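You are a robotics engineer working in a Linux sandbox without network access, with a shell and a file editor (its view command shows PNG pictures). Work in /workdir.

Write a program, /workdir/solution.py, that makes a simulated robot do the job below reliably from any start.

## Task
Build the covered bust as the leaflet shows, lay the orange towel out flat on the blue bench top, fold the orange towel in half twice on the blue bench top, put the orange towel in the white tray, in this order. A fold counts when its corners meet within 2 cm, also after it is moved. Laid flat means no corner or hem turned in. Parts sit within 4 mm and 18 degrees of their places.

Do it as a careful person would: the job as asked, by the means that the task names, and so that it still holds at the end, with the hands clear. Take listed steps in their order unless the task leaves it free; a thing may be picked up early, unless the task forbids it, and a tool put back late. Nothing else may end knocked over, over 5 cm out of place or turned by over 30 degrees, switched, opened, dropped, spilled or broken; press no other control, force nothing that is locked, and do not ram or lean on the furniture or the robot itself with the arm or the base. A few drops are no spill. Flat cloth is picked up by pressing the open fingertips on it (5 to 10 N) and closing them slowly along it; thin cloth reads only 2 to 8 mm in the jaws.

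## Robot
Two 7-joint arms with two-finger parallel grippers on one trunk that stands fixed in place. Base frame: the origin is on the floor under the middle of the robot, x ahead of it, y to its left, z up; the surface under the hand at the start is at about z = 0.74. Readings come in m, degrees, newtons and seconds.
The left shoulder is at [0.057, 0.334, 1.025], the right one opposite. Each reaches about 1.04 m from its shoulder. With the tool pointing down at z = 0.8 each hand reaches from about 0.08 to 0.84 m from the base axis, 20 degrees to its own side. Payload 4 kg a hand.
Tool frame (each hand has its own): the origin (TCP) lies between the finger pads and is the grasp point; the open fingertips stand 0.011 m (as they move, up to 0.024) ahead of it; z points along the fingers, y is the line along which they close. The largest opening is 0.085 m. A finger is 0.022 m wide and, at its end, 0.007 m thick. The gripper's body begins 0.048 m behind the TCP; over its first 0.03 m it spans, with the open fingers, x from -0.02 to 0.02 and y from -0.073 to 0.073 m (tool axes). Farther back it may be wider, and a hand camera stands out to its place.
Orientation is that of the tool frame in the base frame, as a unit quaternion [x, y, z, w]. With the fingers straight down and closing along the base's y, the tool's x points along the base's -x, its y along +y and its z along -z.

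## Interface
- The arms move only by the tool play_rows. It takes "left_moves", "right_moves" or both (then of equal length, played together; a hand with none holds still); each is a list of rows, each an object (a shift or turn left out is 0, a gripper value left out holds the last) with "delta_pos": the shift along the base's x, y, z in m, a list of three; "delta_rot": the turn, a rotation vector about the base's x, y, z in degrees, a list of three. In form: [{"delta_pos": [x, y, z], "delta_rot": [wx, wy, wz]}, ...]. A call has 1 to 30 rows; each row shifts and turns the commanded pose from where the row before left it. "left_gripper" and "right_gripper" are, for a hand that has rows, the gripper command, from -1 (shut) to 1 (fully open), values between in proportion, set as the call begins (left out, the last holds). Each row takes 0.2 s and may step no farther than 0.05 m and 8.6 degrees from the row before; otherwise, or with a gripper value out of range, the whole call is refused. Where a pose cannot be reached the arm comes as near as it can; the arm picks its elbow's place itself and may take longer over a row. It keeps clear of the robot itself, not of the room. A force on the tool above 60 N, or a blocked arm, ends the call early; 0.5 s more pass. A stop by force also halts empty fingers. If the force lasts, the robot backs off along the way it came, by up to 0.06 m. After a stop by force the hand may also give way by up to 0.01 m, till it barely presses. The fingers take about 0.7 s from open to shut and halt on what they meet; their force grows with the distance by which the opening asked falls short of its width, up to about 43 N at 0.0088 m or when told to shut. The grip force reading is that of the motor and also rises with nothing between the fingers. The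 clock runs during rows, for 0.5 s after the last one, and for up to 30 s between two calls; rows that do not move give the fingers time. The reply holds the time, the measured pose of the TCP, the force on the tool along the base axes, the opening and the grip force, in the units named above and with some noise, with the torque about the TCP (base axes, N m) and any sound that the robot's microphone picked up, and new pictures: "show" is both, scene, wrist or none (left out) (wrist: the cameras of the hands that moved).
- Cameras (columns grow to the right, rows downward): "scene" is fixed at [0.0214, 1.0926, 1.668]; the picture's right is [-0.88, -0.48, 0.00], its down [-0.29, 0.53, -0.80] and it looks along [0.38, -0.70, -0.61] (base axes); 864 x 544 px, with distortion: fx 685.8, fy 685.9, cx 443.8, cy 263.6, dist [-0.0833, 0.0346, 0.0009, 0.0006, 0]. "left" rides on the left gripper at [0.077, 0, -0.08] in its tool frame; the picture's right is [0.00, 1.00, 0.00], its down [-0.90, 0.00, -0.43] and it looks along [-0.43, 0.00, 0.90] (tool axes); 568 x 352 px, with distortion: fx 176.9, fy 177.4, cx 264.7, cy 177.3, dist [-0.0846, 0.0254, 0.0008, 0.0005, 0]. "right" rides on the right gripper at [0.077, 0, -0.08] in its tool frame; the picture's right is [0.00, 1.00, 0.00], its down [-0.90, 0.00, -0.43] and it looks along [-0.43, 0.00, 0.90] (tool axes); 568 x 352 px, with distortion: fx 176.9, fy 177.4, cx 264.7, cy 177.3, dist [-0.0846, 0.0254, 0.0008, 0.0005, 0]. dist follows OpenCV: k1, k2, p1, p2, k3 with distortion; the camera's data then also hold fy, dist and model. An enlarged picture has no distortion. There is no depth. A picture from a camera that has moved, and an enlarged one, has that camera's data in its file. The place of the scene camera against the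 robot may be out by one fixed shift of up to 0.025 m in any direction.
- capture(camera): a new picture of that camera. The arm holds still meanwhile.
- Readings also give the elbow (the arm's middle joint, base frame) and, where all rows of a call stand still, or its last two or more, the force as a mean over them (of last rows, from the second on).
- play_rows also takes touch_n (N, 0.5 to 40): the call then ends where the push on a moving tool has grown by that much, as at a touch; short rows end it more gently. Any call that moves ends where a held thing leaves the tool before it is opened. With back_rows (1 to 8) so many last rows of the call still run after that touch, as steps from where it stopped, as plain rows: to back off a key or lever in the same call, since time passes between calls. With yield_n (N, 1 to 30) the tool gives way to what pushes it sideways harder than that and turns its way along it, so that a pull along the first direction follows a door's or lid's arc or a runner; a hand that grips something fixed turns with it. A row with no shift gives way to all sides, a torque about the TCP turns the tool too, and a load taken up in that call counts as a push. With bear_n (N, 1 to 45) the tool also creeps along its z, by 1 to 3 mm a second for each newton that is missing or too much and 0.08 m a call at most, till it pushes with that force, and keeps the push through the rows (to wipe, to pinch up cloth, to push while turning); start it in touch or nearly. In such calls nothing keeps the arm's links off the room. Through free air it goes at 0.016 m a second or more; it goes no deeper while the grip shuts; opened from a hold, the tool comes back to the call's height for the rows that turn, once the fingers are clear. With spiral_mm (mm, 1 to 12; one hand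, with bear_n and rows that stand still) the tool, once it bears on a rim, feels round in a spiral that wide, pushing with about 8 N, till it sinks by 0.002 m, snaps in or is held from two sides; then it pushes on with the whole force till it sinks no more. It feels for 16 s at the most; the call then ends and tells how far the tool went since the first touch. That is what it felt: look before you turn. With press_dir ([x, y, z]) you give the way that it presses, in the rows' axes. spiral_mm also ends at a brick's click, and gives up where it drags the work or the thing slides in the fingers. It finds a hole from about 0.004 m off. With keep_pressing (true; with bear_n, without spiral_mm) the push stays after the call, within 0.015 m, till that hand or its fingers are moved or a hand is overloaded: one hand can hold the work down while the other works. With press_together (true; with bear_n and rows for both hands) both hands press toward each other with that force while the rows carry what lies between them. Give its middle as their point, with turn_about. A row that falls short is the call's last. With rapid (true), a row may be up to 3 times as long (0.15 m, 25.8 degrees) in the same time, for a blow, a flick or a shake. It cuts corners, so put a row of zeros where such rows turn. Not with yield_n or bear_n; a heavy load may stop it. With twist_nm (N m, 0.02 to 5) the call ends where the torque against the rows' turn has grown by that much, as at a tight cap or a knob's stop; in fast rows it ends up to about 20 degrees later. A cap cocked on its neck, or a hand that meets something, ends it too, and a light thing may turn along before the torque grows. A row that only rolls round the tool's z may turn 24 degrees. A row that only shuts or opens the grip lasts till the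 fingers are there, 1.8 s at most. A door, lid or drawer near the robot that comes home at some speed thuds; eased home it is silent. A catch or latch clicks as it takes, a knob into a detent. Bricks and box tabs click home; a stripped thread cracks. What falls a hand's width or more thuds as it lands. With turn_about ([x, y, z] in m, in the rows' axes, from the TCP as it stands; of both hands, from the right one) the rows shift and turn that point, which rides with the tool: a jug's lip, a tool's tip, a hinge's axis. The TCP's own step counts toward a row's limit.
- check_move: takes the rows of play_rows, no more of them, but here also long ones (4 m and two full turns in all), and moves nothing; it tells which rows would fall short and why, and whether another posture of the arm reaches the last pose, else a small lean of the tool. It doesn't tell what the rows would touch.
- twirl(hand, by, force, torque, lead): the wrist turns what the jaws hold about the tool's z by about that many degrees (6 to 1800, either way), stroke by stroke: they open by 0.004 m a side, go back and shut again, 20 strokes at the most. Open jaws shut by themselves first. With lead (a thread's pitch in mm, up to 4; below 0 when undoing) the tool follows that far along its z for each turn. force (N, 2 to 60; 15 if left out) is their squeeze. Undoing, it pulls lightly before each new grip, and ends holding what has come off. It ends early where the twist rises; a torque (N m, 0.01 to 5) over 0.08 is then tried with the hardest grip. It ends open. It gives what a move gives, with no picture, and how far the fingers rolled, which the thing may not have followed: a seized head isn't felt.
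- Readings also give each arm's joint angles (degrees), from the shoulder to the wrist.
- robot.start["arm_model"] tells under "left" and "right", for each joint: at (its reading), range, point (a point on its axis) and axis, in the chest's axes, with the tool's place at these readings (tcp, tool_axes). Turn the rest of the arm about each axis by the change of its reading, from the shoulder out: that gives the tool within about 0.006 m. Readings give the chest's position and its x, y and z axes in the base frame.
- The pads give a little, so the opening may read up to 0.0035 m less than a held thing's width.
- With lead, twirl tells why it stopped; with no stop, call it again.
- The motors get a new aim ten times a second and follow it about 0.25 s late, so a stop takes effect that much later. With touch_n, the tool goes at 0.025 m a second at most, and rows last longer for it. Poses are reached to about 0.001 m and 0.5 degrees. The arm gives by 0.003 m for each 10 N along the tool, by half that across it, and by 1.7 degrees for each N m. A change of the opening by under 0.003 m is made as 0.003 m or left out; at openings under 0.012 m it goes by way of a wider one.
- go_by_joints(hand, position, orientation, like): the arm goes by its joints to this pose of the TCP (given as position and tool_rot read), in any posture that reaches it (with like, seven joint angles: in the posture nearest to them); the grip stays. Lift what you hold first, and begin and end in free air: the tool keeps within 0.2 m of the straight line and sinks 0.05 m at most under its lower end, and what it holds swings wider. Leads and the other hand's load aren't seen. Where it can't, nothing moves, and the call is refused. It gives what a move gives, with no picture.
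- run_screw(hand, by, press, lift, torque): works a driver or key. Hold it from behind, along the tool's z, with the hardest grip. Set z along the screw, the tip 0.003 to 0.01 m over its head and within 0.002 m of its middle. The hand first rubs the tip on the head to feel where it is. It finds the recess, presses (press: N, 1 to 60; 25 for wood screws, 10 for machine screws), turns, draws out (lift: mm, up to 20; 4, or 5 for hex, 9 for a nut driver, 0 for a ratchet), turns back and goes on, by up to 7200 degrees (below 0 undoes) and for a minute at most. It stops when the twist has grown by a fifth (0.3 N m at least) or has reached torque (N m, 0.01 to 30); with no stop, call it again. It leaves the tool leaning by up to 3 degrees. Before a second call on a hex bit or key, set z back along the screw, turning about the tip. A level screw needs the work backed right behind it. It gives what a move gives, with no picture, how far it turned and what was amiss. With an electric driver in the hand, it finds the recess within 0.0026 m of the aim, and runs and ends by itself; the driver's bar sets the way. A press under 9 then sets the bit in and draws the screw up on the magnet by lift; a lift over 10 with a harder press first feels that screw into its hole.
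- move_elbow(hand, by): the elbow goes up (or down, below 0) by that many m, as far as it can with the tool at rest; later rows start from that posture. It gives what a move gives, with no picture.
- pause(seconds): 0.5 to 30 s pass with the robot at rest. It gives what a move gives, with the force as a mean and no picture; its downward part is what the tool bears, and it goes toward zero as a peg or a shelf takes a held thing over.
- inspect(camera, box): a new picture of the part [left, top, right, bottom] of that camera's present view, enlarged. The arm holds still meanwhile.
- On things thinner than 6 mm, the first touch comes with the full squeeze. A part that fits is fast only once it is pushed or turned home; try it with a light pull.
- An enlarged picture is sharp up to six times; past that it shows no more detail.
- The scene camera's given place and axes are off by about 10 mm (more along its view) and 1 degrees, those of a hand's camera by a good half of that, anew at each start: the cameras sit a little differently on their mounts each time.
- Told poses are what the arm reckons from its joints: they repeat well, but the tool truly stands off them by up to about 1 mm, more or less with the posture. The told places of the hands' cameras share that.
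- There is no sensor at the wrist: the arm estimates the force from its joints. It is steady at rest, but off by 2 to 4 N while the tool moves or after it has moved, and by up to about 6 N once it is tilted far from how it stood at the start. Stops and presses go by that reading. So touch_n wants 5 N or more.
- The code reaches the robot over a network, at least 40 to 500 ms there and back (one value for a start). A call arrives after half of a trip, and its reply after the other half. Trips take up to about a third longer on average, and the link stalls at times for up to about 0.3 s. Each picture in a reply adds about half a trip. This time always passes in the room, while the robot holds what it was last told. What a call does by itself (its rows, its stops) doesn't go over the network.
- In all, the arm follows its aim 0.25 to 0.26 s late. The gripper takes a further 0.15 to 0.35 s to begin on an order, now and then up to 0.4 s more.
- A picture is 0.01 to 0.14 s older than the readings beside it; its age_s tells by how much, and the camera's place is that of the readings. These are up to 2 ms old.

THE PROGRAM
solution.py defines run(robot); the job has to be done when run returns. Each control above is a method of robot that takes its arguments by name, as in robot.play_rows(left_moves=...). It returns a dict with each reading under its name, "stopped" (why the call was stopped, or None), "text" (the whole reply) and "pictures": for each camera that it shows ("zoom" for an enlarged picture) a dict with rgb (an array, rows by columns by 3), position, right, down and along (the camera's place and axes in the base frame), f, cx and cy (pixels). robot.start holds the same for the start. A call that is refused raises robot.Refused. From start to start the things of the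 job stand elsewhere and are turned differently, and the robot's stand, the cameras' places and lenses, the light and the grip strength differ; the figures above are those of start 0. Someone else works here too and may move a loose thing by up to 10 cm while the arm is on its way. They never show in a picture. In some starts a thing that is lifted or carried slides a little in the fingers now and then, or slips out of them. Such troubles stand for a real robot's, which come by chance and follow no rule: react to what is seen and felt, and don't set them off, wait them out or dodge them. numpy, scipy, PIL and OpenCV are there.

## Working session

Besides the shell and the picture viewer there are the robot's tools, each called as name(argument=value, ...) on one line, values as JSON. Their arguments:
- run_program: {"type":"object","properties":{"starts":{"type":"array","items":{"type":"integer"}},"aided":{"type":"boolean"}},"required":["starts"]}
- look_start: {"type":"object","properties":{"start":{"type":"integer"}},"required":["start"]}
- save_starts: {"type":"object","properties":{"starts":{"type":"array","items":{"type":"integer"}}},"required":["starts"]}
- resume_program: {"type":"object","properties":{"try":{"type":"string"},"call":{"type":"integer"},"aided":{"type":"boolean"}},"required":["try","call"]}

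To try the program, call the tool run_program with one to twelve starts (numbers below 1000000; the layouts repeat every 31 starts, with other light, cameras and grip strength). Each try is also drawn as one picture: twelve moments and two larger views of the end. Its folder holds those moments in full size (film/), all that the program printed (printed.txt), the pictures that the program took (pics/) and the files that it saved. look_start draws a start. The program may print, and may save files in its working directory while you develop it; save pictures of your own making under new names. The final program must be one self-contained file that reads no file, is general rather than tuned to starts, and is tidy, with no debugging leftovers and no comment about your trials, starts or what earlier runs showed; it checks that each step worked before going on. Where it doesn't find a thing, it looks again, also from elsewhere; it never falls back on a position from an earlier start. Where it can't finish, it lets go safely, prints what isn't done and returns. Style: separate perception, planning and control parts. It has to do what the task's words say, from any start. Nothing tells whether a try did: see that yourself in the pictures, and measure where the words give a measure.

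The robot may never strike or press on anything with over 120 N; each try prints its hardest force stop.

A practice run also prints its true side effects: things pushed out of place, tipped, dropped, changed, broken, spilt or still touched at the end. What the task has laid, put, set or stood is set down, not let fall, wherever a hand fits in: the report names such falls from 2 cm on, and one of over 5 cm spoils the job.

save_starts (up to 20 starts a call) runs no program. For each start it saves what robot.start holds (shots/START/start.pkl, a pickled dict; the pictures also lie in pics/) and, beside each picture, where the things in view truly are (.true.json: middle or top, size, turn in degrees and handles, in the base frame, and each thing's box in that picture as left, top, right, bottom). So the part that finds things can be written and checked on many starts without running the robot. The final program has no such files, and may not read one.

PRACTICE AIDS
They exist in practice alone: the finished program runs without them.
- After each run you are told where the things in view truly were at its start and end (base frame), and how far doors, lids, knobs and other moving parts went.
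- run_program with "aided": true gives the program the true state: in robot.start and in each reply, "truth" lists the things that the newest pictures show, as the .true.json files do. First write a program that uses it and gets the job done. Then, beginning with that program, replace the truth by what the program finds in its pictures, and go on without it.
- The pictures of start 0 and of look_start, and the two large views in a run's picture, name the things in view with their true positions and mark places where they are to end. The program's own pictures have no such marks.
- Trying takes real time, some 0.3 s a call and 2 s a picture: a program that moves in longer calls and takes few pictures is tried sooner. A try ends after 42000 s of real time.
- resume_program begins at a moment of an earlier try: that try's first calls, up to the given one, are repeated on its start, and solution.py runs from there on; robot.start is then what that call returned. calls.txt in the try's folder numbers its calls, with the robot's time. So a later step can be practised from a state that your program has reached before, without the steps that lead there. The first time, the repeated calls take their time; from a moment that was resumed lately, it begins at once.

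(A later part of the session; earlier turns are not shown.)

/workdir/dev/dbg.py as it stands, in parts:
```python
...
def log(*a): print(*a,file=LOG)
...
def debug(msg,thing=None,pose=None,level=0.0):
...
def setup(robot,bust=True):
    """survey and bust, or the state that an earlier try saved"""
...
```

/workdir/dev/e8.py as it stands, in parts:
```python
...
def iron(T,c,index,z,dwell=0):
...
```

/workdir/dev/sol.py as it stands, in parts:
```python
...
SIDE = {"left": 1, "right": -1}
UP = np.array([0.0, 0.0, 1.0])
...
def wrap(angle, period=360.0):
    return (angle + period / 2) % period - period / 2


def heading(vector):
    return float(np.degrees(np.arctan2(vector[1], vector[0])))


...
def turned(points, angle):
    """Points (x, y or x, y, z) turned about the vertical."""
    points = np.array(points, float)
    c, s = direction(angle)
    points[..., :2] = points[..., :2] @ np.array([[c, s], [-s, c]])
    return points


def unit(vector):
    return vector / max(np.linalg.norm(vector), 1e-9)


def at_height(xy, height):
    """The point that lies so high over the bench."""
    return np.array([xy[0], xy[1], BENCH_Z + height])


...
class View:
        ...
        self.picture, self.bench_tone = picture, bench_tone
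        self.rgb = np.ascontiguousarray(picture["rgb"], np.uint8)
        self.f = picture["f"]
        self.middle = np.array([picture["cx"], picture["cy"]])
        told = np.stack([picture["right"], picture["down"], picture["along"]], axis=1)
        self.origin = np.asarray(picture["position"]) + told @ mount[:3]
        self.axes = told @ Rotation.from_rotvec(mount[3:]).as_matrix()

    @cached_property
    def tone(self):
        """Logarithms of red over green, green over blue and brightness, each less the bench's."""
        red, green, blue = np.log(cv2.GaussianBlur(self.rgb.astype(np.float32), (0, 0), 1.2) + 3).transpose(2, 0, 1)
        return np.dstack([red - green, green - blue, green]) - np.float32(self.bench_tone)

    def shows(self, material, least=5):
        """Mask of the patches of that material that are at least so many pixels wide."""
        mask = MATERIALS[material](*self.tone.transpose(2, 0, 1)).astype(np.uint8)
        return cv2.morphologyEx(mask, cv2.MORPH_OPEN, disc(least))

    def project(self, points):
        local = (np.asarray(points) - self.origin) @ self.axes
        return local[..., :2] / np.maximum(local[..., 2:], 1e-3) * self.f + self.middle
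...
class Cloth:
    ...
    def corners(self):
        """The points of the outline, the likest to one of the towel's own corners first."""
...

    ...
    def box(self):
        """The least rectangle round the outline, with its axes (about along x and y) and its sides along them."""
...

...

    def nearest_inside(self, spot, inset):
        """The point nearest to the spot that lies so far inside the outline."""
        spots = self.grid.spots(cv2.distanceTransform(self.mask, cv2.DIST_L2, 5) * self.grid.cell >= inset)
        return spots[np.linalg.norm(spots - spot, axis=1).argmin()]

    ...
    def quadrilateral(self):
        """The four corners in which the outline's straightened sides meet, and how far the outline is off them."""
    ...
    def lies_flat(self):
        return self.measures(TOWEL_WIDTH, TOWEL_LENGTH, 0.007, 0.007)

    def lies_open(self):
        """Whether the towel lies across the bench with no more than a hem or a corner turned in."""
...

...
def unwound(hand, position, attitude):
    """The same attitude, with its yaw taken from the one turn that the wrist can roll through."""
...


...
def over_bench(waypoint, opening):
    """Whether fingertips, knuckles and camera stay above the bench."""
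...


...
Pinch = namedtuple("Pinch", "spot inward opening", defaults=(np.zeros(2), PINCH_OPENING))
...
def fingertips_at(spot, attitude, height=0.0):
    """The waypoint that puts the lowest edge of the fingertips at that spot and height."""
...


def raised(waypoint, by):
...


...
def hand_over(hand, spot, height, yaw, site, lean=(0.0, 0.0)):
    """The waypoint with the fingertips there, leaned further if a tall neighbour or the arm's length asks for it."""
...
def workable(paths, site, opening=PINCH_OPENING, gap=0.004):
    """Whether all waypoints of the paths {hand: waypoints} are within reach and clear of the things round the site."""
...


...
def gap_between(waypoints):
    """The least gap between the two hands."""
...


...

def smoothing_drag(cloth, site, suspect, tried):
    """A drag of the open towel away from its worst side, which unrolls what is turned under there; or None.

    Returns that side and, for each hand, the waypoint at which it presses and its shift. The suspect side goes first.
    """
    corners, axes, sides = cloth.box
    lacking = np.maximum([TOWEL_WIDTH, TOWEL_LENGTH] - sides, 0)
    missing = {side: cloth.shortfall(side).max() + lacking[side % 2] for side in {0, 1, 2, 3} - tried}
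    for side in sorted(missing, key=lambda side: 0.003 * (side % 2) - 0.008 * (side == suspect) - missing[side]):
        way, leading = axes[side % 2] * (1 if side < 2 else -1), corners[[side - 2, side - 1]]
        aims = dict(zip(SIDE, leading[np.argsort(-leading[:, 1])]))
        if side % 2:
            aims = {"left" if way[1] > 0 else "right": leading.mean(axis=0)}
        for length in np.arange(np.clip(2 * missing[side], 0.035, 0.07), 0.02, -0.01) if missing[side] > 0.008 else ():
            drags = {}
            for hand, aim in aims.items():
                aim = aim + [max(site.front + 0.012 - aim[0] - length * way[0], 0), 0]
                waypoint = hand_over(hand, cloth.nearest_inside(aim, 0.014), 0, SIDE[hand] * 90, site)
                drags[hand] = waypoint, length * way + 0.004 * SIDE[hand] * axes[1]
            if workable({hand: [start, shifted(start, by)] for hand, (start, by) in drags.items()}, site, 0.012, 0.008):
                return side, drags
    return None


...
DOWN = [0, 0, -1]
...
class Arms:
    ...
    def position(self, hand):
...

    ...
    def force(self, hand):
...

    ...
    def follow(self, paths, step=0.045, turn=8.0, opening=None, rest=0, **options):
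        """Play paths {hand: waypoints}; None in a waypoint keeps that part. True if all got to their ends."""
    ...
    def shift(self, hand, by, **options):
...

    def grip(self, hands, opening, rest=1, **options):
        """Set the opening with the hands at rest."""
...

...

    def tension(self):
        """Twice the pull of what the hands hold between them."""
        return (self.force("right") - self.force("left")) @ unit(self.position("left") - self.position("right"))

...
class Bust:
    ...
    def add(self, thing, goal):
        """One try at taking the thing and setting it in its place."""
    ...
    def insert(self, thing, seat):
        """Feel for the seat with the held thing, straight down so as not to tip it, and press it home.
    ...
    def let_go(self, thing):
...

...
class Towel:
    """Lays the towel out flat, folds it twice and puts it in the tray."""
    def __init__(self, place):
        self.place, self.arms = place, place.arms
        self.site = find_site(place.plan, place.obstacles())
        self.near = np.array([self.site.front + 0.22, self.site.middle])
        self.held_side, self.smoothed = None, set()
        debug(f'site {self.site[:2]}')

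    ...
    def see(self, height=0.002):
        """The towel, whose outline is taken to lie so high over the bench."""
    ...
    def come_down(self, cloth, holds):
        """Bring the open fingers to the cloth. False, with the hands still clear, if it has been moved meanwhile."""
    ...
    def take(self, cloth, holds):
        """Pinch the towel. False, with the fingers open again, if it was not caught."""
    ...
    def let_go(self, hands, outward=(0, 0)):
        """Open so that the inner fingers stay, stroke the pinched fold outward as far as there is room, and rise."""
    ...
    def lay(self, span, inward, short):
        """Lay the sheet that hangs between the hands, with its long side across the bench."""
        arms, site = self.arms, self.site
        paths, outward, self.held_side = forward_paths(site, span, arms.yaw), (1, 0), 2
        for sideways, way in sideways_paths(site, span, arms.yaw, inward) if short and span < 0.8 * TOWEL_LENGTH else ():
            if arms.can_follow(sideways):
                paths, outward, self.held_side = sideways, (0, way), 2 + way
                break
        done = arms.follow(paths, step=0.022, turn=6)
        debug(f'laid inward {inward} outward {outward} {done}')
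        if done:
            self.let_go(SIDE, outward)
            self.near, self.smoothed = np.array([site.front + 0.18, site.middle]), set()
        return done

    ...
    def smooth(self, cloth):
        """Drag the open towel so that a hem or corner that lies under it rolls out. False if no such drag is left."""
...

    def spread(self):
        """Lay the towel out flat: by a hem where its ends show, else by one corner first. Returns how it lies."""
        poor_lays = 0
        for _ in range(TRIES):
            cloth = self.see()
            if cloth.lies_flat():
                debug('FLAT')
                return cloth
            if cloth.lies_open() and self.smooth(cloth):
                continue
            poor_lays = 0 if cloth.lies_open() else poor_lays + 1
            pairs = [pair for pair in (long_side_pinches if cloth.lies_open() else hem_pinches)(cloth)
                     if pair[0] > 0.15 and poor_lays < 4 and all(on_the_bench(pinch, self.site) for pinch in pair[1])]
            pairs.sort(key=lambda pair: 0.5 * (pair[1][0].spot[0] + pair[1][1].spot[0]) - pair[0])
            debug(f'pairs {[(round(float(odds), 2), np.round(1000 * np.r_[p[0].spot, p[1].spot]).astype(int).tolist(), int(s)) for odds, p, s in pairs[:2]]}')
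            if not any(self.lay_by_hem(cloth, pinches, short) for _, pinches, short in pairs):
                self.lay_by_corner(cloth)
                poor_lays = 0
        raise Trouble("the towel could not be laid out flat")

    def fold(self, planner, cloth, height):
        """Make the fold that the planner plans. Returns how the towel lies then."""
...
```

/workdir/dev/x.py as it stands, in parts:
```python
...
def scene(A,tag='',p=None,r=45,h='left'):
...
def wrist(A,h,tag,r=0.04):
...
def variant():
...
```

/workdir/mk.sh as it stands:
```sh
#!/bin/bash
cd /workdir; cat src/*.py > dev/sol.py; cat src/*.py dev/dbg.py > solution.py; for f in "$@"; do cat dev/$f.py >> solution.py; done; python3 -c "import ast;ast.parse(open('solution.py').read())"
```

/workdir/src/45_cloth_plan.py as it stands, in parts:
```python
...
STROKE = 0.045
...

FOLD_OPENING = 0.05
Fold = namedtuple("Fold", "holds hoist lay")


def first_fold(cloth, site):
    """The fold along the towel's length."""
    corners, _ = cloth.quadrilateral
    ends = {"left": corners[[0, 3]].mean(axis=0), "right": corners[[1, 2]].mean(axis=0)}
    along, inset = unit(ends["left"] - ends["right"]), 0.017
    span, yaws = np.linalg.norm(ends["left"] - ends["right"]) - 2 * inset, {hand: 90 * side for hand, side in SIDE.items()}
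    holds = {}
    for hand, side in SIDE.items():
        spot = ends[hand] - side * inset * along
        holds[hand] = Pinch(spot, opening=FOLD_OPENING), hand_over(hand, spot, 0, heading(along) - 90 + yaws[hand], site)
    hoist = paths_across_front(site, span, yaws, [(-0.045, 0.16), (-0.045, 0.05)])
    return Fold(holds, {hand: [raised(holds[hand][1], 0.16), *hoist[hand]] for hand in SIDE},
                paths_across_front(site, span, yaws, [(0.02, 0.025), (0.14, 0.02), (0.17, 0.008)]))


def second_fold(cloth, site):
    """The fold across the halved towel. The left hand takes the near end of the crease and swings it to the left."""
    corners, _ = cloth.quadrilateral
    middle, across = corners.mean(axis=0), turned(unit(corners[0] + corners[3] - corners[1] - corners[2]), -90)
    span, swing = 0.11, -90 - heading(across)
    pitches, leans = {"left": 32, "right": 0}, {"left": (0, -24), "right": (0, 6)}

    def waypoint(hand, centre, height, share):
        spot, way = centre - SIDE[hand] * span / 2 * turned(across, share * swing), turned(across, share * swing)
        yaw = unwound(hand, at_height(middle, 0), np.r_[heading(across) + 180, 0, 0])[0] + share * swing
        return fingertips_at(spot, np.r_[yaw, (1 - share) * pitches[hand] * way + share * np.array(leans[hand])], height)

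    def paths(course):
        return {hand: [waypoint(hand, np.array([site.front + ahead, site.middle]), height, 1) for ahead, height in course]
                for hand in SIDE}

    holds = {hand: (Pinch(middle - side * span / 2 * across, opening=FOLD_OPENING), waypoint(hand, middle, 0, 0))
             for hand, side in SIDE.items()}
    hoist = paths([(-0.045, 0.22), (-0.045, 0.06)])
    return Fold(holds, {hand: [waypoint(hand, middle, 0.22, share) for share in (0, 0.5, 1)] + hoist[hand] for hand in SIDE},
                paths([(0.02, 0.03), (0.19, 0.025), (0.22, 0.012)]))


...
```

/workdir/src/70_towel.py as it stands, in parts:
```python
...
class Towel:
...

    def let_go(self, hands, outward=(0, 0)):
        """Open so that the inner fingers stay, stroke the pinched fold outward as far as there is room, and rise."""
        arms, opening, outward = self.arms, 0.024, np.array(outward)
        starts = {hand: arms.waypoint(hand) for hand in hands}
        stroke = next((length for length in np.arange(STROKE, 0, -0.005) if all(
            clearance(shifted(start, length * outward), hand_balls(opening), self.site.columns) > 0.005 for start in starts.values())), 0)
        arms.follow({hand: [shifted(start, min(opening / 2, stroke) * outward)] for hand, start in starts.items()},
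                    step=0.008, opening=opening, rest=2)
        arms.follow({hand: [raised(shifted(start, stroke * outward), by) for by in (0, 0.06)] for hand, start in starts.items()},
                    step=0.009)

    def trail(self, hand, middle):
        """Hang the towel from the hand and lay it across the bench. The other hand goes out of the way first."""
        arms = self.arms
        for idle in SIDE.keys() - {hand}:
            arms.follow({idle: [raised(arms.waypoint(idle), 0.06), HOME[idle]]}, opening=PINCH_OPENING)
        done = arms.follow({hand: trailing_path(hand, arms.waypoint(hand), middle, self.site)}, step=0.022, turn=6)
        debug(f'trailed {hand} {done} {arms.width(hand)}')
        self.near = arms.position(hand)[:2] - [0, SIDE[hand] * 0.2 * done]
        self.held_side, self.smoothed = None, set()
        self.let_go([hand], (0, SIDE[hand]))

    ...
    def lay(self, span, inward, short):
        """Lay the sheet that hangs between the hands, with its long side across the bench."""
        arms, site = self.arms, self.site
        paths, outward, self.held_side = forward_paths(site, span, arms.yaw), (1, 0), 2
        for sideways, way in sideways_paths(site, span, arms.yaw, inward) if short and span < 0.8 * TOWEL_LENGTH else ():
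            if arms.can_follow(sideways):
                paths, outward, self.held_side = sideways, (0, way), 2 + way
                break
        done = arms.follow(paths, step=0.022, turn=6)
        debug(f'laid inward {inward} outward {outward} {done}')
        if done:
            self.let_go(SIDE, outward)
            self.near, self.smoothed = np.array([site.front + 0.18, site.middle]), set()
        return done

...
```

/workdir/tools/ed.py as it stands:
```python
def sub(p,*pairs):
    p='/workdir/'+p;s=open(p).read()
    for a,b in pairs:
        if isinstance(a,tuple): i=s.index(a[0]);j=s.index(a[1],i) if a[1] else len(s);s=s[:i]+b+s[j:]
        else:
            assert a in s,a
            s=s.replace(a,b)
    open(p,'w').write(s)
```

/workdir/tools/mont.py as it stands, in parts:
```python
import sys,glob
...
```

View /workdir/view/a.png

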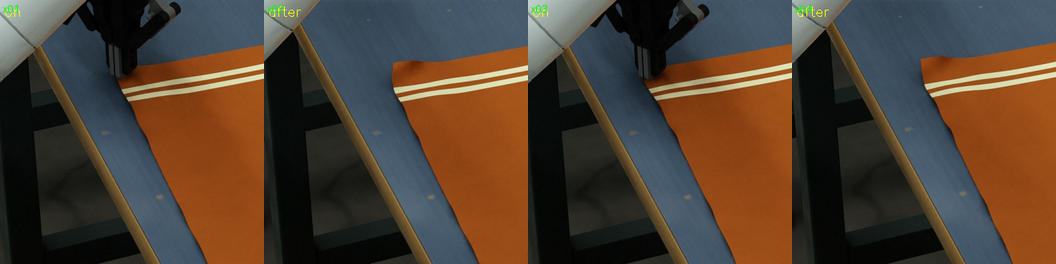

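```bash
cd /workdir && python3 - <<'E'
import sys;sys.path.insert(0,'tools')
from ed import sub
sub('src/45_cloth_plan.py',("def smoothing_drag(",'''def corner_stroke(cloth, site, corner):
    """The hold (hand, waypoint) of one hand on the open towel, and the other's path that strokes that corner outward."""
    stroker, holder = ("left", "right") if corner in (0, 3) else ("right", "left")
    tip = cloth.box.corners[corner]
    way = unit(tip - cloth.middle)
    yaw = SIDE[stroker] * 90 + wrap(heading(way), 180)
    start = min(-0.06, -0.035 - 2 * cloth.corner_gaps[corner])
    for end in np.arange(0.008, -0.025, -0.004):
        course = [(start - 0.02, 0.03), (start - 0.015, 0.012), (start, 0.0045), (end, 0.0045), (end, 0.05)]
        path = [hand_over(stroker, tip + ahead * way, height, yaw, site) for ahead, height in course]
        if workable({stroker: path}, site, 0.0):
            return holder, hand_over(holder, cloth.middle - 0.09 * way, 0, SIDE[holder] * 90, site), stroker, path
    return None


def smoothing_drag('''))
sub('src/30_cloth.py',("    def nearest_inside(",'''    @cached_property
    def corner_gaps(self):
        """How far the outline stays from each corner of its quadrilateral."""
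        return cKDTree(self.outline).query(self.quadrilateral[0])[0]

    def nearest_inside('''),("TOWEL_LENGTH, 0.007, 0.007)","TOWEL_LENGTH, 0.008, 0.008)"))
sub('src/50_control.py',("    def tension(self):",'''    def hold_down(self, hand):
        """Press the shut fingers down until the hand is next moved."""
        self.grip([hand], 0, rest=4, bear_n=8, press_dir=DOWN, keep_pressing=True)

    def tension(self):'''))
sub('src/70_towel.py',
("    def spread(self):",'''    def iron(self, cloth):
        """Stroke a corner that is turned up outward, with the other hand holding the towel. False if none is left."""
        arms = self.arms
        for corner in np.argsort(-cloth.corner_gaps):
            plan = corner_stroke(cloth, self.site, corner)
            if cloth.corner_gaps[corner] > 0.006 and corner not in self.ironed and plan is not None:
                holder, hold, stroker, path = plan
                if self.come_down(cloth, {hand: (Pinch(start[0][:2], opening=0), start) for hand, start in ((holder, hold), (stroker, path[1]))}):
                    arms.hold_down(holder)
                    ok = arms.follow({stroker: path[1:]}, step=0.012)
                    arms.shift(holder, 0.05 * UP, step=0.02)
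                    self.ironed.add(corner)
                    debug(f'ironed {corner} {ok} {1000 * cloth.corner_gaps}')
                return True
        return False

    def spread(self):'''),
("            if cloth.lies_open() and self.smooth(cloth):\n                continue\n",
"""            remedies = (self.iron, self.smooth) if self.smoothed else (self.smooth, self.iron)
            if cloth.lies_open() and any(remedy(cloth) for remedy in remedies):
                continue
"""),
("self.held_side, self.smoothed = None, set()","self.held_side, self.smoothed, self.ironed = None, set(), set()"),
("self.near, self.smoothed = np.array([site.front + 0.18, site.middle]), set()","self.near, self.smoothed, self.ironed = np.array([site.front + 0.18, site.middle]), set(), set()"))
E
./mk.sh d1; cat > dev/t13.py <<'E'
import sys;sys.path.insert(0,'/workdir/dev')
from sol import *
for span in(0.11,0.1,0.09,0.08):
  for pl,pr in((32,0),(40,0),(45,0),(32,-10),(20,-20),(40,-10)):
    w=[fingertips_at(np.array([0.45-span/2,0]),np.array([180,pl,0.])),fingertips_at(np.array([0.45+span/2,0]),np.array([-180,pr,0.]))]
    print(span,pl,pr,round(1000*gap_between(w)),'over',over_bench(raised(w[0],0.003),0.05),end=' | ')
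  print()
E
python3 dev/t13.py
```

```text
0.11 32 0 30 over True | 0.11 40 0 50 over True | 0.11 45 0 62 over True | 0.11 32 -10 57 over True | 0.11 20 -20 48 over True | 0.11 40 -10 76 over True | 
0.1 32 0 20 over True | 0.1 40 0 40 over True | 0.1 45 0 52 over True | 0.1 32 -10 47 over True | 0.1 20 -20 39 over True | 0.1 40 -10 66 over True | 
0.09 32 0 11 over True | 0.09 40 0 30 over True | 0.09 45 0 42 over True | 0.09 32 -10 37 over True | 0.09 20 -20 29 over True | 0.09 40 -10 56 over True | 
0.08 32 0 1 over True | 0.08 40 0 20 over True | 0.08 45 0 32 over True | 0.08 32 -10 27 over True | 0.08 20 -20 20 over True | 0.08 40 -10 46 over True | 
```

```bash
cd /workdir && python3 - <<'E'
import sys;sys.path.insert(0,'tools')
from ed import sub
sub('src/45_cloth_plan.py',(("    span, swing = 0.11, -90","    def paths(course):"),'''    swing = -90 - heading(across)
    offsets, pitches, leans = FOLD2

    def waypoint(hand, centre, height, share):
        way = turned(across, share * swing)
        yaw = unwound(hand, at_height(middle, 0), np.r_[heading(across) + 180, 0, 0])[0] + share * swing
        lean = ((1 - share) * pitches[hand] + share * leans[hand]) * way
        return fingertips_at(centre + offsets[hand] * way, np.r_[yaw, lean], height)

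'''),("""    holds = {hand: (Pinch(middle - side * span / 2 * across, opening=FOLD_OPENING), waypoint(hand, middle, 0, 0))
             for hand, side in SIDE.items()}""","""    holds = {hand: (Pinch(middle + offsets[hand] * across, opening=FOLD_OPENING), waypoint(hand, middle, 0, 0)) for hand in SIDE}"""),
("FOLD_OPENING = 0.05\n","FOLD_OPENING = 0.05\nFOLD2 = {'left': -0.0425, 'right': 0.0565}, {'left': 33, 'right': -3}, {'left': 27, 'right': -8}\n"))
E
cat > dev/e9.py <<'E'
TRIES=14;ROUNDS=1
def run(robot):
    S,A,P=setup(robot);T=Towel(P)
    c=T.see(0.004);fold=second_fold(c,T.site)
    T.take(c,fold.holds);scene(A,'pinched',r=110,p=A.position('right'));wrist(A,'left','l',0.06);wrist(A,'right','r',0.06)
    log(A.follow({h:p[:1] for h,p in fold.hoist.items()},step=0.02));scene(A,'up',r=90,p=A.position('right')-0.1*UP)
    log(A.follow({h:p[1:] for h,p in fold.hoist.items()},step=0.02,turn=6,rest=2));scene(A,'edge',r=90,p=A.position('right')-0.1*UP)
    log(A.follow(fold.lay,step=0.015));scene(A,'laid',r=90,p=A.position('right')-[0.08,0,0]);T.let_go(SIDE,(1,0))
    T.near=np.array([T.site.front+0.13,T.site.middle]);T.see(0.008)
E
./mk.sh x e9
```

```text
(no output)
```

resume_program(try="042_start10", call=320, aided=true)

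```text
start 10: the program ran to its end; ended at 612 s after 28 calls; force stops 0; side effects: none; picture: runs/052_start10/film.png
truly, at the start (base frame, m): walnut plinth middle [0.436, 0.472, 0.761], turned -32.0 degrees; grey bust neck middle [0.614, 0.114, 0.772], turned -28.0 degrees; grey bust head middle [0.477, 0.072, 0.773], turned 123.0 degrees; clear dust cover middle [0.721, 0.448, 0.825], turned 96.0 degrees; orange towel middle [0.652, -0.021, 0.756], its own corners [[0.615, 0.015, 0.741], [0.714, 0.072, 0.753], [0.715, -0.016, 0.748], [0.584, -0.163, 0.741]], 33% lying open; white tray top [0.56, -0.37, 0.744], turned -90.0 degrees; bust stand middle [0.665, 0.29, 0.757], turned -90.0 degrees; white tray middle [0.56, -0.37, 0.755], turned -90.0 degrees
truly, at the end (base frame, m): walnut plinth middle [0.665, 0.269, 0.781], turned -1.0 degrees; grey bust neck middle [0.665, 0.274, 0.814], turned -91.0 degrees; grey bust head middle [0.665, 0.3, 0.863], turned -91.0 degrees; clear dust cover middle [0.665, 0.29, 0.839], turned 91.0 degrees; orange towel middle [0.515, -0.03, 0.744], its own corners [[0.423, 0.037, 0.747], [0.422, 0.032, 0.746], [0.423, 0.025, 0.743], [0.429, 0.032, 0.741]], 26% lying open; blue bench top top [0.72, 0.0, 0.74], turned -90.0 degrees; white tray top [0.56, -0.37, 0.744], turned -90.0 degrees; bust stand middle [0.665, 0.29, 0.757], turned -90.0 degrees
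```

resume_program(try="042_start1", call=245, aided=true)

```text
start 1: the program ran to its end; ended at 473 s after 28 calls; force stops 0; side effects: none; picture: runs/053_start1/film.png
truly, at the start (base frame, m): walnut plinth middle [0.424, 0.153, 0.761], turned -116.0 degrees; grey bust neck middle [0.521, 0.388, 0.772], turned -122.0 degrees; grey bust head middle [0.532, 0.096, 0.773], turned 123.0 degrees; clear dust cover middle [0.708, 0.323, 0.825], turned -138.0 degrees; orange towel middle [0.571, -0.214, 0.759], its own corners [[0.532, -0.182, 0.741], [0.63, -0.111, 0.754], [0.62, -0.21, 0.769], [0.516, -0.348, 0.741]], 30% lying open; blue bench top top [0.72, -0.15, 0.74], turned -90.0 degrees; white tray top [0.56, -0.52, 0.744], turned -90.0 degrees; bust stand middle [0.665, 0.14, 0.757], turned -90.0 degrees; white tray middle [0.56, -0.52, 0.755], turned -90.0 degrees; leaflet middle [0.876, -0.218, 0.873], turned -78.0 degrees
truly, at the end (base frame, m): walnut plinth middle [0.665, 0.118, 0.781], turned -90.0 degrees; grey bust neck middle [0.665, 0.122, 0.814], turned -92.0 degrees; grey bust head middle [0.666, 0.148, 0.863], turned -90.0 degrees; clear dust cover middle [0.666, 0.139, 0.839], turned -139.0 degrees; orange towel middle [0.515, -0.172, 0.744], its own corners [[0.428, -0.106, 0.743], [0.428, -0.116, 0.743], [0.417, -0.111, 0.745], [0.444, -0.09, 0.744]], 28% lying open; blue bench top top [0.72, -0.15, 0.74], turned -90.0 degrees; white tray top [0.56, -0.52, 0.744], turned -90.0 degrees
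```

```bash
cd /workdir && for d in $(ls -d runs/* | tail -2); do grep -v " [lr] \[\[\|state\|site" $d/log.txt | cut -c1-200; done; python3 tools/mont.py 6 0.7 $(for d in $(ls -d runs/* | tail -2); do ls $d/x*.png; done)
```

```text
#6 t566 VIEW1 [[416, -224, 3], [420, -219, 1], [425, 157, 1], [420, 154, 2]] open 0.51 top 10 PAIRS 7 area 0.51 whole True misfit 5 sides [135.8 378.3 138.3 372.7]
#14 t587 pinched [('left', array([179.5,  33. ,  -0.3]), 5.9), ('right', array([-180.5,   -3. ,    0. ]), 3.3)] | w 5.9 F [0.8, -0.5, 7.0] j7 -108
#15 pinched [[423, -207, 3], [426, -203, 1], [422, 138, 1], [417, 135, 2]] open 0.45 top 19 w 5.9 3.3
True
#19 up [[409, -40, 47], [421, -41, 45], [419, -30, 42], [412, -27, 50]] open 0.06 top 235 w 4.3 3.3
True
#22 edge [[305, 38, -110], [308, 23, -114], [320, 25, -116], [323, 29, -111]] open 0.06 top 77 w 4.3 3.3
True
#24 laid [[410, 34, 7], [415, 30, 5], [419, 22, 3], [425, 30, 1]] open 0.25 top 30 w 4.3 3.3
#28 t612 VIEW2 [[423, 37, 7], [422, 32, 6], [423, 25, 3], [429, 32, 1]] open 0.26 top 16 SPREAD 13 area 0.26 whole True misfit 6 sides [190.  143.2 190.2 133.9]
#6 t428 VIEW1 [[416, 10, 3], [422, 7, 1], [416, -369, 1], [413, -366, 6]] open 0.52 top 11 PAIRS 7 area 0.51 whole True misfit 5 sides [137.  376.  138.  373.4]
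#14 t448 pinched [('left', array([179.3,  33. ,  -0.4]), 4.1), ('right', array([-180.7,   -3. ,    0. ]), 3.7)] | w 4.1 F [0.8, 2.5, 7.8] j7 -88
#15 pinched [[407, -20, 2], [420, -15, 4], [416, -349, 2], [414, -347, 6]] open 0.46 top 24 w 4.1 3.7
True
#19 up [[405, -165, 51], [417, -174, 52], [412, -196, 43], [409, -200, 48]] open 0.06 top 234 w 4.1 3.7
True
#22 edge [[330, -110, -107], [315, -123, -107], [304, -107, -112], [301, -112, -110]] open 0.06 top 76 w 4.1 3.7
True
#24 laid [[423, -105, 2], [423, -115, 3], [408, -112, 3], [408, -114, 7]] open 0.24 top 31 w 4.1 3.7
#28 t473 VIEW2 [[428, -106, 3], [428, -116, 3], [417, -111, 5], [444, -90, 4]] open 0.28 top 26 SPREAD 34 area 0.27 whole True misfit 22 sides [195.9 155.4 188.9 133.3]
```

View /workdir/view/a.png

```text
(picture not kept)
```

```bash
cd /workdir; sed -n '267,270p' runs/053_start1/calls.txt; cat > dev/e10.py <<'E'
TRIES=14;ROUNDS=1
def run(robot):
    S,A,P=setup(robot);T=Towel(P);v=variant()%3
    W={h:A.waypoint(h) for h in SIDE}
    def play(hs,*c,**k): return A.follow({h:[(W[h][0]+[a/1000,0,z/1000],W[h][1]) for a,z in c] for h in hs},**k)
    if v==0:
        play(SIDE,(10,0),step=0.008,opening=0.02,rest=2);scene(A,'open',r=50,h='right')
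        play(SIDE,(20,4),(32,12),(36,50),step=0.008)
    if v==1:
        play(SIDE,(3,0),step=0.008,opening=0.016,rest=2);play(SIDE,(3,35),step=0.008);scene(A,'open',r=50,h='right')
        play(SIDE,(8,25),step=0.008,opening=0,rest=2);play(SIDE,(9,12),(15,2),(17,-6),step=0.005,rest=2);scene(A,'pat',r=50,h='right');log(A.force('left'),A.force('right'))
        play(SIDE,(17,50),step=0.01)
    if v==2:
        play(['left'],(3,0),step=0.008,opening=0.016,rest=2);play(['left'],(3,60),step=0.01);scene(A,'open',r=50,h='right')
        T.let_go(['right'],(1,0))
    scene(A,'end',r=50,p=W['right'][0])
    T.near=np.array([T.site.front+0.13,T.site.middle]);T.see(0.008)
E
echo 0 > dev/variant.txt; ./mk.sh x e10
```

```text
267 460.1 s inspect
268 464.7 s play_rows
269 464.8 s inspect
270 466.4 s play_rows
```

resume_program(try="053_start1", call=269, aided=true)

```text
start 1: the program ran to its end; ended at 475 s after 10 calls; force stops 0; side effects: none; picture: runs/054_start1/film.png
truly, at the start (base frame, m): walnut plinth middle [0.424, 0.153, 0.761], turned -116.0 degrees; grey bust neck middle [0.521, 0.388, 0.772], turned -122.0 degrees; grey bust head middle [0.532, 0.096, 0.773], turned 123.0 degrees; clear dust cover middle [0.708, 0.323, 0.825], turned -138.0 degrees; orange towel middle [0.571, -0.214, 0.759], its own corners [[0.532, -0.182, 0.741], [0.63, -0.111, 0.754], [0.62, -0.21, 0.769], [0.516, -0.348, 0.741]], 30% lying open; blue bench top top [0.72, -0.15, 0.74], turned -90.0 degrees; white tray top [0.56, -0.52, 0.744], turned -90.0 degrees; bust stand middle [0.665, 0.14, 0.757], turned -90.0 degrees; white tray middle [0.56, -0.52, 0.755], turned -90.0 degrees; leaflet middle [0.876, -0.218, 0.873], turned -78.0 degrees
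truly, at the end (base frame, m): walnut plinth middle [0.665, 0.118, 0.781], turned -90.0 degrees; grey bust neck middle [0.665, 0.122, 0.814], turned -92.0 degrees; grey bust head middle [0.666, 0.148, 0.863], turned -90.0 degrees; clear dust cover middle [0.666, 0.139, 0.839], turned -139.0 degrees; orange towel middle [0.508, -0.175, 0.744], its own corners [[0.427, -0.106, 0.742], [0.427, -0.116, 0.743], [0.412, -0.114, 0.743], [0.412, -0.115, 0.747]], 26% lying open; blue bench top top [0.72, -0.15, 0.74], turned -90.0 degrees; white tray top [0.56, -0.52, 0.744], turned -90.0 degrees
```

resume_program(try="053_start1", call=269, aided=true)

```text
start 1: the program ran to its end; ended at 480 s after 14 calls; force stops 0; side effects: none; picture: runs/055_start1/film.png
truly, at the start (base frame, m): walnut plinth middle [0.424, 0.153, 0.761], turned -116.0 degrees; grey bust neck middle [0.521, 0.388, 0.772], turned -122.0 degrees; grey bust head middle [0.532, 0.096, 0.773], turned 123.0 degrees; clear dust cover middle [0.708, 0.323, 0.825], turned -138.0 degrees; orange towel middle [0.571, -0.214, 0.759], its own corners [[0.532, -0.182, 0.741], [0.63, -0.111, 0.754], [0.62, -0.21, 0.769], [0.516, -0.348, 0.741]], 30% lying open; blue bench top top [0.72, -0.15, 0.74], turned -90.0 degrees; white tray top [0.56, -0.52, 0.744], turned -90.0 degrees; bust stand middle [0.665, 0.14, 0.757], turned -90.0 degrees; white tray middle [0.56, -0.52, 0.755], turned -90.0 degrees; leaflet middle [0.876, -0.218, 0.873], turned -78.0 degrees
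truly, at the end (base frame, m): walnut plinth middle [0.665, 0.118, 0.781], turned -90.0 degrees; grey bust neck middle [0.665, 0.122, 0.814], turned -92.0 degrees; grey bust head middle [0.666, 0.148, 0.863], turned -90.0 degrees; clear dust cover middle [0.666, 0.139, 0.839], turned -139.0 degrees; orange towel middle [0.506, -0.175, 0.744], its own corners [[0.426, -0.104, 0.742], [0.426, -0.115, 0.743], [0.41, -0.112, 0.743], [0.412, -0.113, 0.748]], 26% lying open; blue bench top top [0.72, -0.15, 0.74], turned -90.0 degrees; white tray top [0.56, -0.52, 0.744], turned -90.0 degrees
```

resume_program(try="053_start1", call=269, aided=true)

```text
start 1: the program ran to its end; ended at 479 s after 12 calls; force stops 0; side effects: none; picture: runs/056_start1/film.png
truly, at the start (base frame, m): walnut plinth middle [0.424, 0.153, 0.761], turned -116.0 degrees; grey bust neck middle [0.521, 0.388, 0.772], turned -122.0 degrees; grey bust head middle [0.532, 0.096, 0.773], turned 123.0 degrees; clear dust cover middle [0.708, 0.323, 0.825], turned -138.0 degrees; orange towel middle [0.571, -0.214, 0.759], its own corners [[0.532, -0.182, 0.741], [0.63, -0.111, 0.754], [0.62, -0.21, 0.769], [0.516, -0.348, 0.741]], 30% lying open; blue bench top top [0.72, -0.15, 0.74], turned -90.0 degrees; white tray top [0.56, -0.52, 0.744], turned -90.0 degrees; bust stand middle [0.665, 0.14, 0.757], turned -90.0 degrees; white tray middle [0.56, -0.52, 0.755], turned -90.0 degrees; leaflet middle [0.876, -0.218, 0.873], turned -78.0 degrees
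truly, at the end (base frame, m): walnut plinth middle [0.665, 0.118, 0.781], turned -90.0 degrees; grey bust neck middle [0.665, 0.122, 0.814], turned -92.0 degrees; grey bust head middle [0.666, 0.148, 0.863], turned -90.0 degrees; clear dust cover middle [0.666, 0.139, 0.839], turned -139.0 degrees; orange towel middle [0.509, -0.175, 0.744], its own corners [[0.427, -0.107, 0.742], [0.428, -0.117, 0.743], [0.412, -0.114, 0.743], [0.412, -0.116, 0.747]], 26% lying open; blue bench top top [0.72, -0.15, 0.74], turned -90.0 degrees; white tray top [0.56, -0.52, 0.744], turned -90.0 degrees
```

```bash
cd /workdir && for d in $(ls -d runs/* | tail -3); do grep -v " [lr] \[\[\|state\|site" $d/log.txt | cut -c1-200; done; python3 tools/mont.py 7 0.6 $(for d in $(ls -d runs/* | tail -3); do ls $d/x*.png; done)
```

```text
VARIANT 0
#6 open [[427, -106, 2], [427, -116, 3], [412, -114, 3], [412, -115, 7]] open 0.26 top 20 w 20.1 19.7
#8 end [[427, -106, 2], [427, -116, 3], [412, -114, 3], [412, -115, 7]] open 0.26 top 20 w 20.1 19.7
#10 t475 VIEW1 [[427, -106, 2], [427, -116, 3], [412, -114, 3], [412, -115, 7]] open 0.26 top 20 SPREAD 18 area 0.25 whole True misfit 6 sides [184.6 140.2 187.7 133.3]
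VARIANT 1
#7 open [[426, -104, 2], [426, -115, 3], [410, -112, 3], [410, -114, 7]] open 0.26 top 19 w 16.0 15.6
#10 pat [[426, -104, 2], [426, -115, 3], [410, -112, 3], [413, -113, 8]] open 0.26 top 17 w 0.0 0.0
[ 1.6 -0.3 -1.7] [-1.5  0.7 -0.1]
#12 end [[426, -104, 2], [426, -115, 3], [410, -112, 3], [412, -113, 8]] open 0.26 top 18 w 0.0 0.0
#14 t480 VIEW1 [[426, -104, 2], [426, -115, 3], [410, -112, 3], [412, -113, 8]] open 0.26 top 18 SPREAD 18 area 0.25 whole True misfit 5 sides [187.7 138.4 189.3 133.6]
VARIANT 2
#7 open [[426, -103, 2], [425, -114, 3], [410, -111, 3], [410, -113, 7]] open 0.25 top 31 w 16.0 3.7
#10 end [[427, -107, 2], [428, -117, 3], [412, -114, 3], [412, -116, 7]] open 0.26 top 19 w 16.0 23.5
#12 t478 VIEW1 [[427, -107, 2], [428, -117, 3], [412, -114, 3], [412, -116, 7]] open 0.26 top 19 SPREAD 18 area 0.25 whole True misfit 6 sides [186.4 140.3 188.4 131.8]
```

View /workdir/view/a.png

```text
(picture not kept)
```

```bash
cd /workdir; python3 - <<'E'
import sys;sys.path.insert(0,'tools')
from ed import sub
sub('src/45_cloth_plan.py',
("FOLD2 = {'left': -0.0425, 'right': 0.0565}, {'left': 33, 'right': -3}, {'left': 27, 'right': -8}\n",
 "LAYER_LEAD = 0.002  # by how much each layer of the upper half is pinched nearer to its end, as it lies inside the bend\n"),
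("    offsets, pitches, leans = FOLD2\n",'''    offsets = {"left": -0.0425, "right": 0.0565}  # well inside the open side, so that both layers are caught
    pitches, leans = {"left": 33, "right": -3}, {"left": 27, "right": -8}
'''),
("""    middle, across = corners.mean(axis=0), turned(unit(corners[0] + corners[3] - corners[1] - corners[2]), -90)
    swing = -90 - heading(across)
""","""    along = unit(corners[0] + corners[3] - corners[1] - corners[2])
    middle, across = corners.mean(axis=0) - 2 * LAYER_LEAD * along, turned(along, -90)
    swing = -90 - heading(across)
"""),
("spot = ends[hand] - side * inset * along\n","spot = ends[hand] - side * inset * along + LAYER_LEAD * turned(along, 90)\n"))
sub('src/70_towel.py',
("""    def let_go(self, hands, outward=(0, 0)):
        \"\"\"Open so that the inner fingers stay, stroke the pinched fold outward as far as there is room, and rise.\"\"\"
""","""    def let_go(self, hands, outward=(0, 0), stroke=0.012):
        \"\"\"Open so that the inner fingers stay, stroke the pinched fold outward as far as there is room, and rise.\"\"\"
"""),("np.arange(STROKE, 0, -0.005)","np.arange(stroke, 0, -0.004)"),
("self.let_go([hand], (0, SIDE[hand]))","self.let_go([hand], (0, SIDE[hand]), STROKE)"),
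("self.let_go(SIDE, outward)","self.let_go(SIDE, outward, STROKE)"))
E
for f in runs/0{1,2,4}*/log.txt; do awk -v f=$(basename $(dirname $f)) '/sight cover/{c=1} c&&/ grasp /{g=$0} c&&/gripped/{p=$0} c&&/carried/{sub(/.*grasp/,"",g);sub(/gap.*/,"",g);sub(/.*\| /,"",p);sub(/F \[.*\]/,"",p);split($0,a," ");print f,g,p,a[4],a[7];c=0}' $f; done | awk '{printf "%s | ", $0; if(NR%2==0)print ""}' | sed 's/  */ /g; s/_start/s/g'
```

```text
016s14 [30. 10.4 6. ] w 27.6 j7 144 False 0.0 | 016s16 [30. 0. 0.] w 27.5 j7 148 True 27.5 | 
016s17 [30. 0. 0.] w 27.5 j7 162 True 27.5 | 016s23 [150. 10.4 -6. ] w 27.6 j7 70 True 27.6 | 
016s3 w 37.2 j7 49 True 37.2 | 016s3 w 27.5 j7 147 True 27.5 | 
016s3 [165. 0. 0.] w 27.5 j7 -10 True 27.5 | 016s7 [45. 0. 0.] w 27.5 j7 159 True 27.5 | 
016s8 [150. 10.4 -6. ] w 27.5 j7 59 True 27.5 | 017s12 [45. 0. 0.] w 27.6 j7 151 True 27.6 | 
017s18 [30. 10.4 6. ] w 27.6 j7 144 True 27.6 | 017s22 [135. 8.5 -8.5] w 27.6 j7 62 True 27.6 | 
017s4 [30. 10.4 6. ] w 27.6 j7 145 True 27.6 | 017s5 [30. 10.4 6. ] w 27.6 j7 155 True 27.6 | 
017s9 [30. 10.4 6. ] w 27.8 j7 147 True 27.8 | 018s1 [15. 11.6 3.1] w 27.5 j7 137 True 27.5 | 
018s10 [30. 0. 0.] w 27.7 j7 150 True 27.7 | 018s11 [30. 0. 0.] w 27.5 j7 141 True 27.5 | 
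018s19 [15. 11.6 3.1] w 27.5 j7 140 True 27.5 | 018s2 [150. 10.4 -6. ] w 27.5 j7 31 True 27.5 | 
018s6 [30. 10.4 6. ] w 27.7 j7 143 True 27.7 | 022s0 [45. 0. 0.] w 27.7 j7 137 False 0.0 | 
022s12 [45. 0. 0.] w 27.6 j7 145 True 27.6 | 022s3 [30. 0. 0.] w 27.5 j7 155 True 27.5 | 
022s5 [30. 10.4 6. ] w 27.6 j7 142 True 27.6 | 023s1 [15. 11.6 3.1] w 27.5 j7 150 True 27.5 | 
023s12 [45. 0. 0.] w 27.6 j7 147 True 27.6 | 023s3 [135. 0. 0.] w 27.5 j7 60 True 27.5 | 
023s5 [30. 10.4 6. ] w 27.6 j7 142 True 27.6 | 023s7 [45. 0. 0.] w 27.5 j7 166 False 0.0 | 
042s1 [15. 11.6 3.1] w 27.5 j7 154 True 27.5 | 042s10 [30. 0. 0.] w 27.7 j7 146 False 0.0 | 
042s10 [30. 0. 0.] w 27.7 j7 145 True 27.7 | 042s12 [45. 0. 0.] w 27.6 j7 145 True 27.6 | 
042s2 [150. 10.4 -6. ] w 27.5 j7 30 True 27.5 | 042s4 [30. 10.4 6. ] w 27.6 j7 153 True 27.6 | 
042s5 [30. 10.4 6. ] w 27.6 j7 150 True 27.6 | 042s6 [30. 10.4 6. ] w 27.7 j7 151 False 0.0 | 
042s9 [30. 10.4 6. ] w 27.8 j7 142 True 27.8 | 
```

```bash
cd /workdir && for r in 016_start14 022_start0 023_start7 042_start10 042_start6; do echo == $r; grep -a -A6 "carried False" runs/$r/log.txt | tail -7 | sed 's/| w .*//' | cut -c1-150 | head -7; n=$(grep -a "carried False" runs/$r/log.txt | tail -1 | sed 's/#\([0-9]*\).*/\1/'); sed -n "$((n-1)),$((n))p" runs/$r/calls.txt; grep -a STOP runs/$r/log.txt | head -3; done; cat runs/043_start6/log.txt runs/044_start6/log.txt | cut -c1-200 | head -40
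```

```text
== 016_start14
#132 t176 carried False 
#132 t176 LOST 
#135 t181 sight stand true-est [-1.9  0.6] z 0 yaw 90.0 tilt 0 
#135 t181 nose None 
#135 t181 seated head 1.00 
#135 t181 peg None 
#137 t183 sight cover None 
131 173.5 s play_rows
132 175.7 s play_rows
  STOP 95.6 stopped in row 7 (left hand): the force on the tool changed by as much as was asked
  STOP 99.8 stopped in row 3 (left hand): it sank and bears again, or is held from two sides
  STOP 128.3 stopped in row 7 (left hand): the force on the tool changed by as much as was asked
== 022_start0
#127 t189 carried False 
#127 t189 LOST 
#130 t194 sight stand true-est [ 0.5 -0.3] z 0 yaw 90.0 tilt 0 
#130 t194 nose None 
#130 t194 seated head 1.00 
#130 t194 peg None 
#132 t197 sight cover None 
126 186.7 s play_rows
127 189.3 s play_rows
  STOP 120.3 stopped in row 16 (left hand): the force on the tool changed by as much as was asked
  STOP 126.5 stopped in row 16 (left hand): the force on the tool changed by as much as was asked
  STOP 163.5 stopped in row 22 (left hand): the force on the tool changed by as much as was asked
== 023_start7
#196 t336 carried False 
#196 t336 LOST 
#199 t342 sight stand true-est [1.1 2.7] z 0 yaw 90.0 tilt 0 
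#199 t342 nose None 
#199 t342 seated head 1.00 
#199 t342 peg None 
#201 t345 sight cover None 
195 334.4 s play_rows
196 336.2 s play_rows
  STOP 105.3 stopped in row 18 (left hand): the held thing left the tool
  STOP 191.1 stopped in row 8 (left hand): the force on the tool changed by as much as was asked
  STOP 222.4 stopped in row 20 (left hand): the force on the tool changed by as much as was asked
== 042_start10
#206 t303 carried False 
#206 t303 LOST 
#209 t307 sight stand true-est [ 1.  -0.6] z 0 yaw 90.0 tilt 0 
#209 t307 nose None 
#209 t307 seated head 1.00 
#209 t307 peg None 
#211 t311 sight cover true-est [ 1.  -1.3] z 0 yaw 0.0 tilt 0 
205 301.9 s play_rows
206 303.4 s play_rows
  STOP 97.1 stopped in row 5 (left hand): the held thing left the tool
  STOP 192.4 stopped in row 8 (left hand): the force on the tool changed by as much as was asked
  STOP 264.2 stopped in row 16 (left hand): the force on the tool changed by as much as was asked
== 042_start6
#122 t189 carried False 
#122 t189 LOST 
#125 t193 sight stand true-est [0.7 1.8] z 0 yaw 90.0 tilt 0 
#125 t193 nose None 
#125 t193 seated head 1.00 
#125 t193 peg None 
#127 t198 sight cover None 
121 187.0 s play_rows
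122 189.0 s play_rows
  STOP 127.2 stopped in row 17 (left hand): the force on the tool changed by as much as was asked
  STOP 189.0 stopped in row 6 (left hand): the held thing left the tool
{'name': 'clear dust cover', 'centre': [0.741, 0.471, 0.825], 'size': [0.129, 0.129, 0.17], 'yaw': 166.0, 'tilt': 0, 'foot_top_z': [0.74, 0.91]}
#5 grip [[632, 27, 1], [718, 101, 19], [723, -3, 18], [605, -134, 1]] open 0.3 top 60 w 27.7 85.1
#6 grip [[632, 27, 1], [718, 101, 19], [723, -3, 18], [605, -134, 1]] open 0.3 top 60 w 27.7 85.1
lift 191.3 [739.5 469.4 934.6] 0.0277 [ 1.3  0.4 -2.1] {'centre': [0.741, 0.47, 0.845], 'tilt': 0, 'foot_top_z': [0.76, 0.93]}
up0 192.4 [739.1 469.9 959.2] 0.0277 [ 1.1 -0.2 -2.2] {'centre': [0.741, 0.471, 0.87], 'tilt': 0, 'foot_top_z': [0.785, 0.955]}
  STOP 193.6 stopped in row 2 (left hand): the held thing left the tool
up1 193.6 [739.5 469.  984.8] 0.0 [ 1.1  0.  -0.5] {'centre': [0.807, 0.605, 0.806], 'tilt': 90, 'foot_top_z': [0.728, 0.884]}
#10 after [[632, 27, 1], [718, 101, 19], [723, -3, 18], [605, -134, 1]] open 0.3 top 60 w 0.0 85.1
wait 195.2 [739.5 469.  984.8] 0.0 [ 1.1 -0.1 -0.3] {'centre': [0.527, 0.724, 0.09], 'tilt': 144, 'foot_top_z': [-0.022, 0.202]}
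wait 196.5 [739.5 469.  984.8] 0.0 [ 1.1  0.  -0.4] {'centre': [0.405, 0.804, 0.065], 'tilt': 90, 'foot_top_z': [0.0, 0.129]}
wait 197.7 [739.5 469.  984.8] 0.0 [ 1.2 -0.1 -0.3] {'centre': [0.405, 0.804, 0.065], 'tilt': 90, 'foot_top_z': [0.0, 0.129]}
wait 198.9 [739.5 469.  984.8] 0.0 [ 1.1 -0.1 -0.3] {'centre': [0.405, 0.804, 0.065], 'tilt': 90, 'foot_top_z': [0.0, 0.129]}
wait 200.2 [739.5 469.  984.8] 0.0 [ 1.  -0.1 -0.4] {'centre': [0.405, 0.804, 0.065], 'tilt': 90, 'foot_top_z': [0.0, 0.129]}
#16 end [[632, 27, 1], [718, 101, 19], [723, -3, 18], [605, -134, 1]] open 0.3 top 60 w 0.0 85.1
VARIANT 0
start 187.6 [739.5 469.5 914. ] 0.03 0.0 {'centre': [0.74, 0.471, 0.825], 'tilt': 0, 'foot_top_z': [0.74, 0.91]}
grip 189.4 [739.4 469.9 914.1] 0.0277 19.9 {'centre': [0.741, 0.471, 0.825], 'tilt': 0, 'foot_top_z': [0.74, 0.91]}
  STOP 191.1 stopped in row 5 (left hand): the held thing left the tool
up 191.1 [ 738.7  469.8 1030. ] 0.0251 0.0 {'centre': [0.853, 0.571, 0.813], 'tilt': 86, 'foot_top_z': [0.718, 0.907]}
wait 192.3 [ 738.7  469.9 1030.1] 0.0251 0.0 {'centre': [0.841, 0.561, 0.805], 'tilt': 90, 'foot_top_z': [0.715, 0.894]}
wait 193.6 [ 738.7  469.9 1030. ] 0.0251 0.1 {'centre': [0.841, 0.561, 0.805], 'tilt': 90, 'foot_top_z': [0.715, 0.894]}
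```

```bash
cd /workdir && python3 tools/mont.py 3 0.52 runs/016_start14/film/11* runs/022_start0/film/11* runs/023_start7/film/11* runs/042_start6/film/11* runs/043_start6/film/11* runs/044_start6/film/11*
```

```text
(no output)
```

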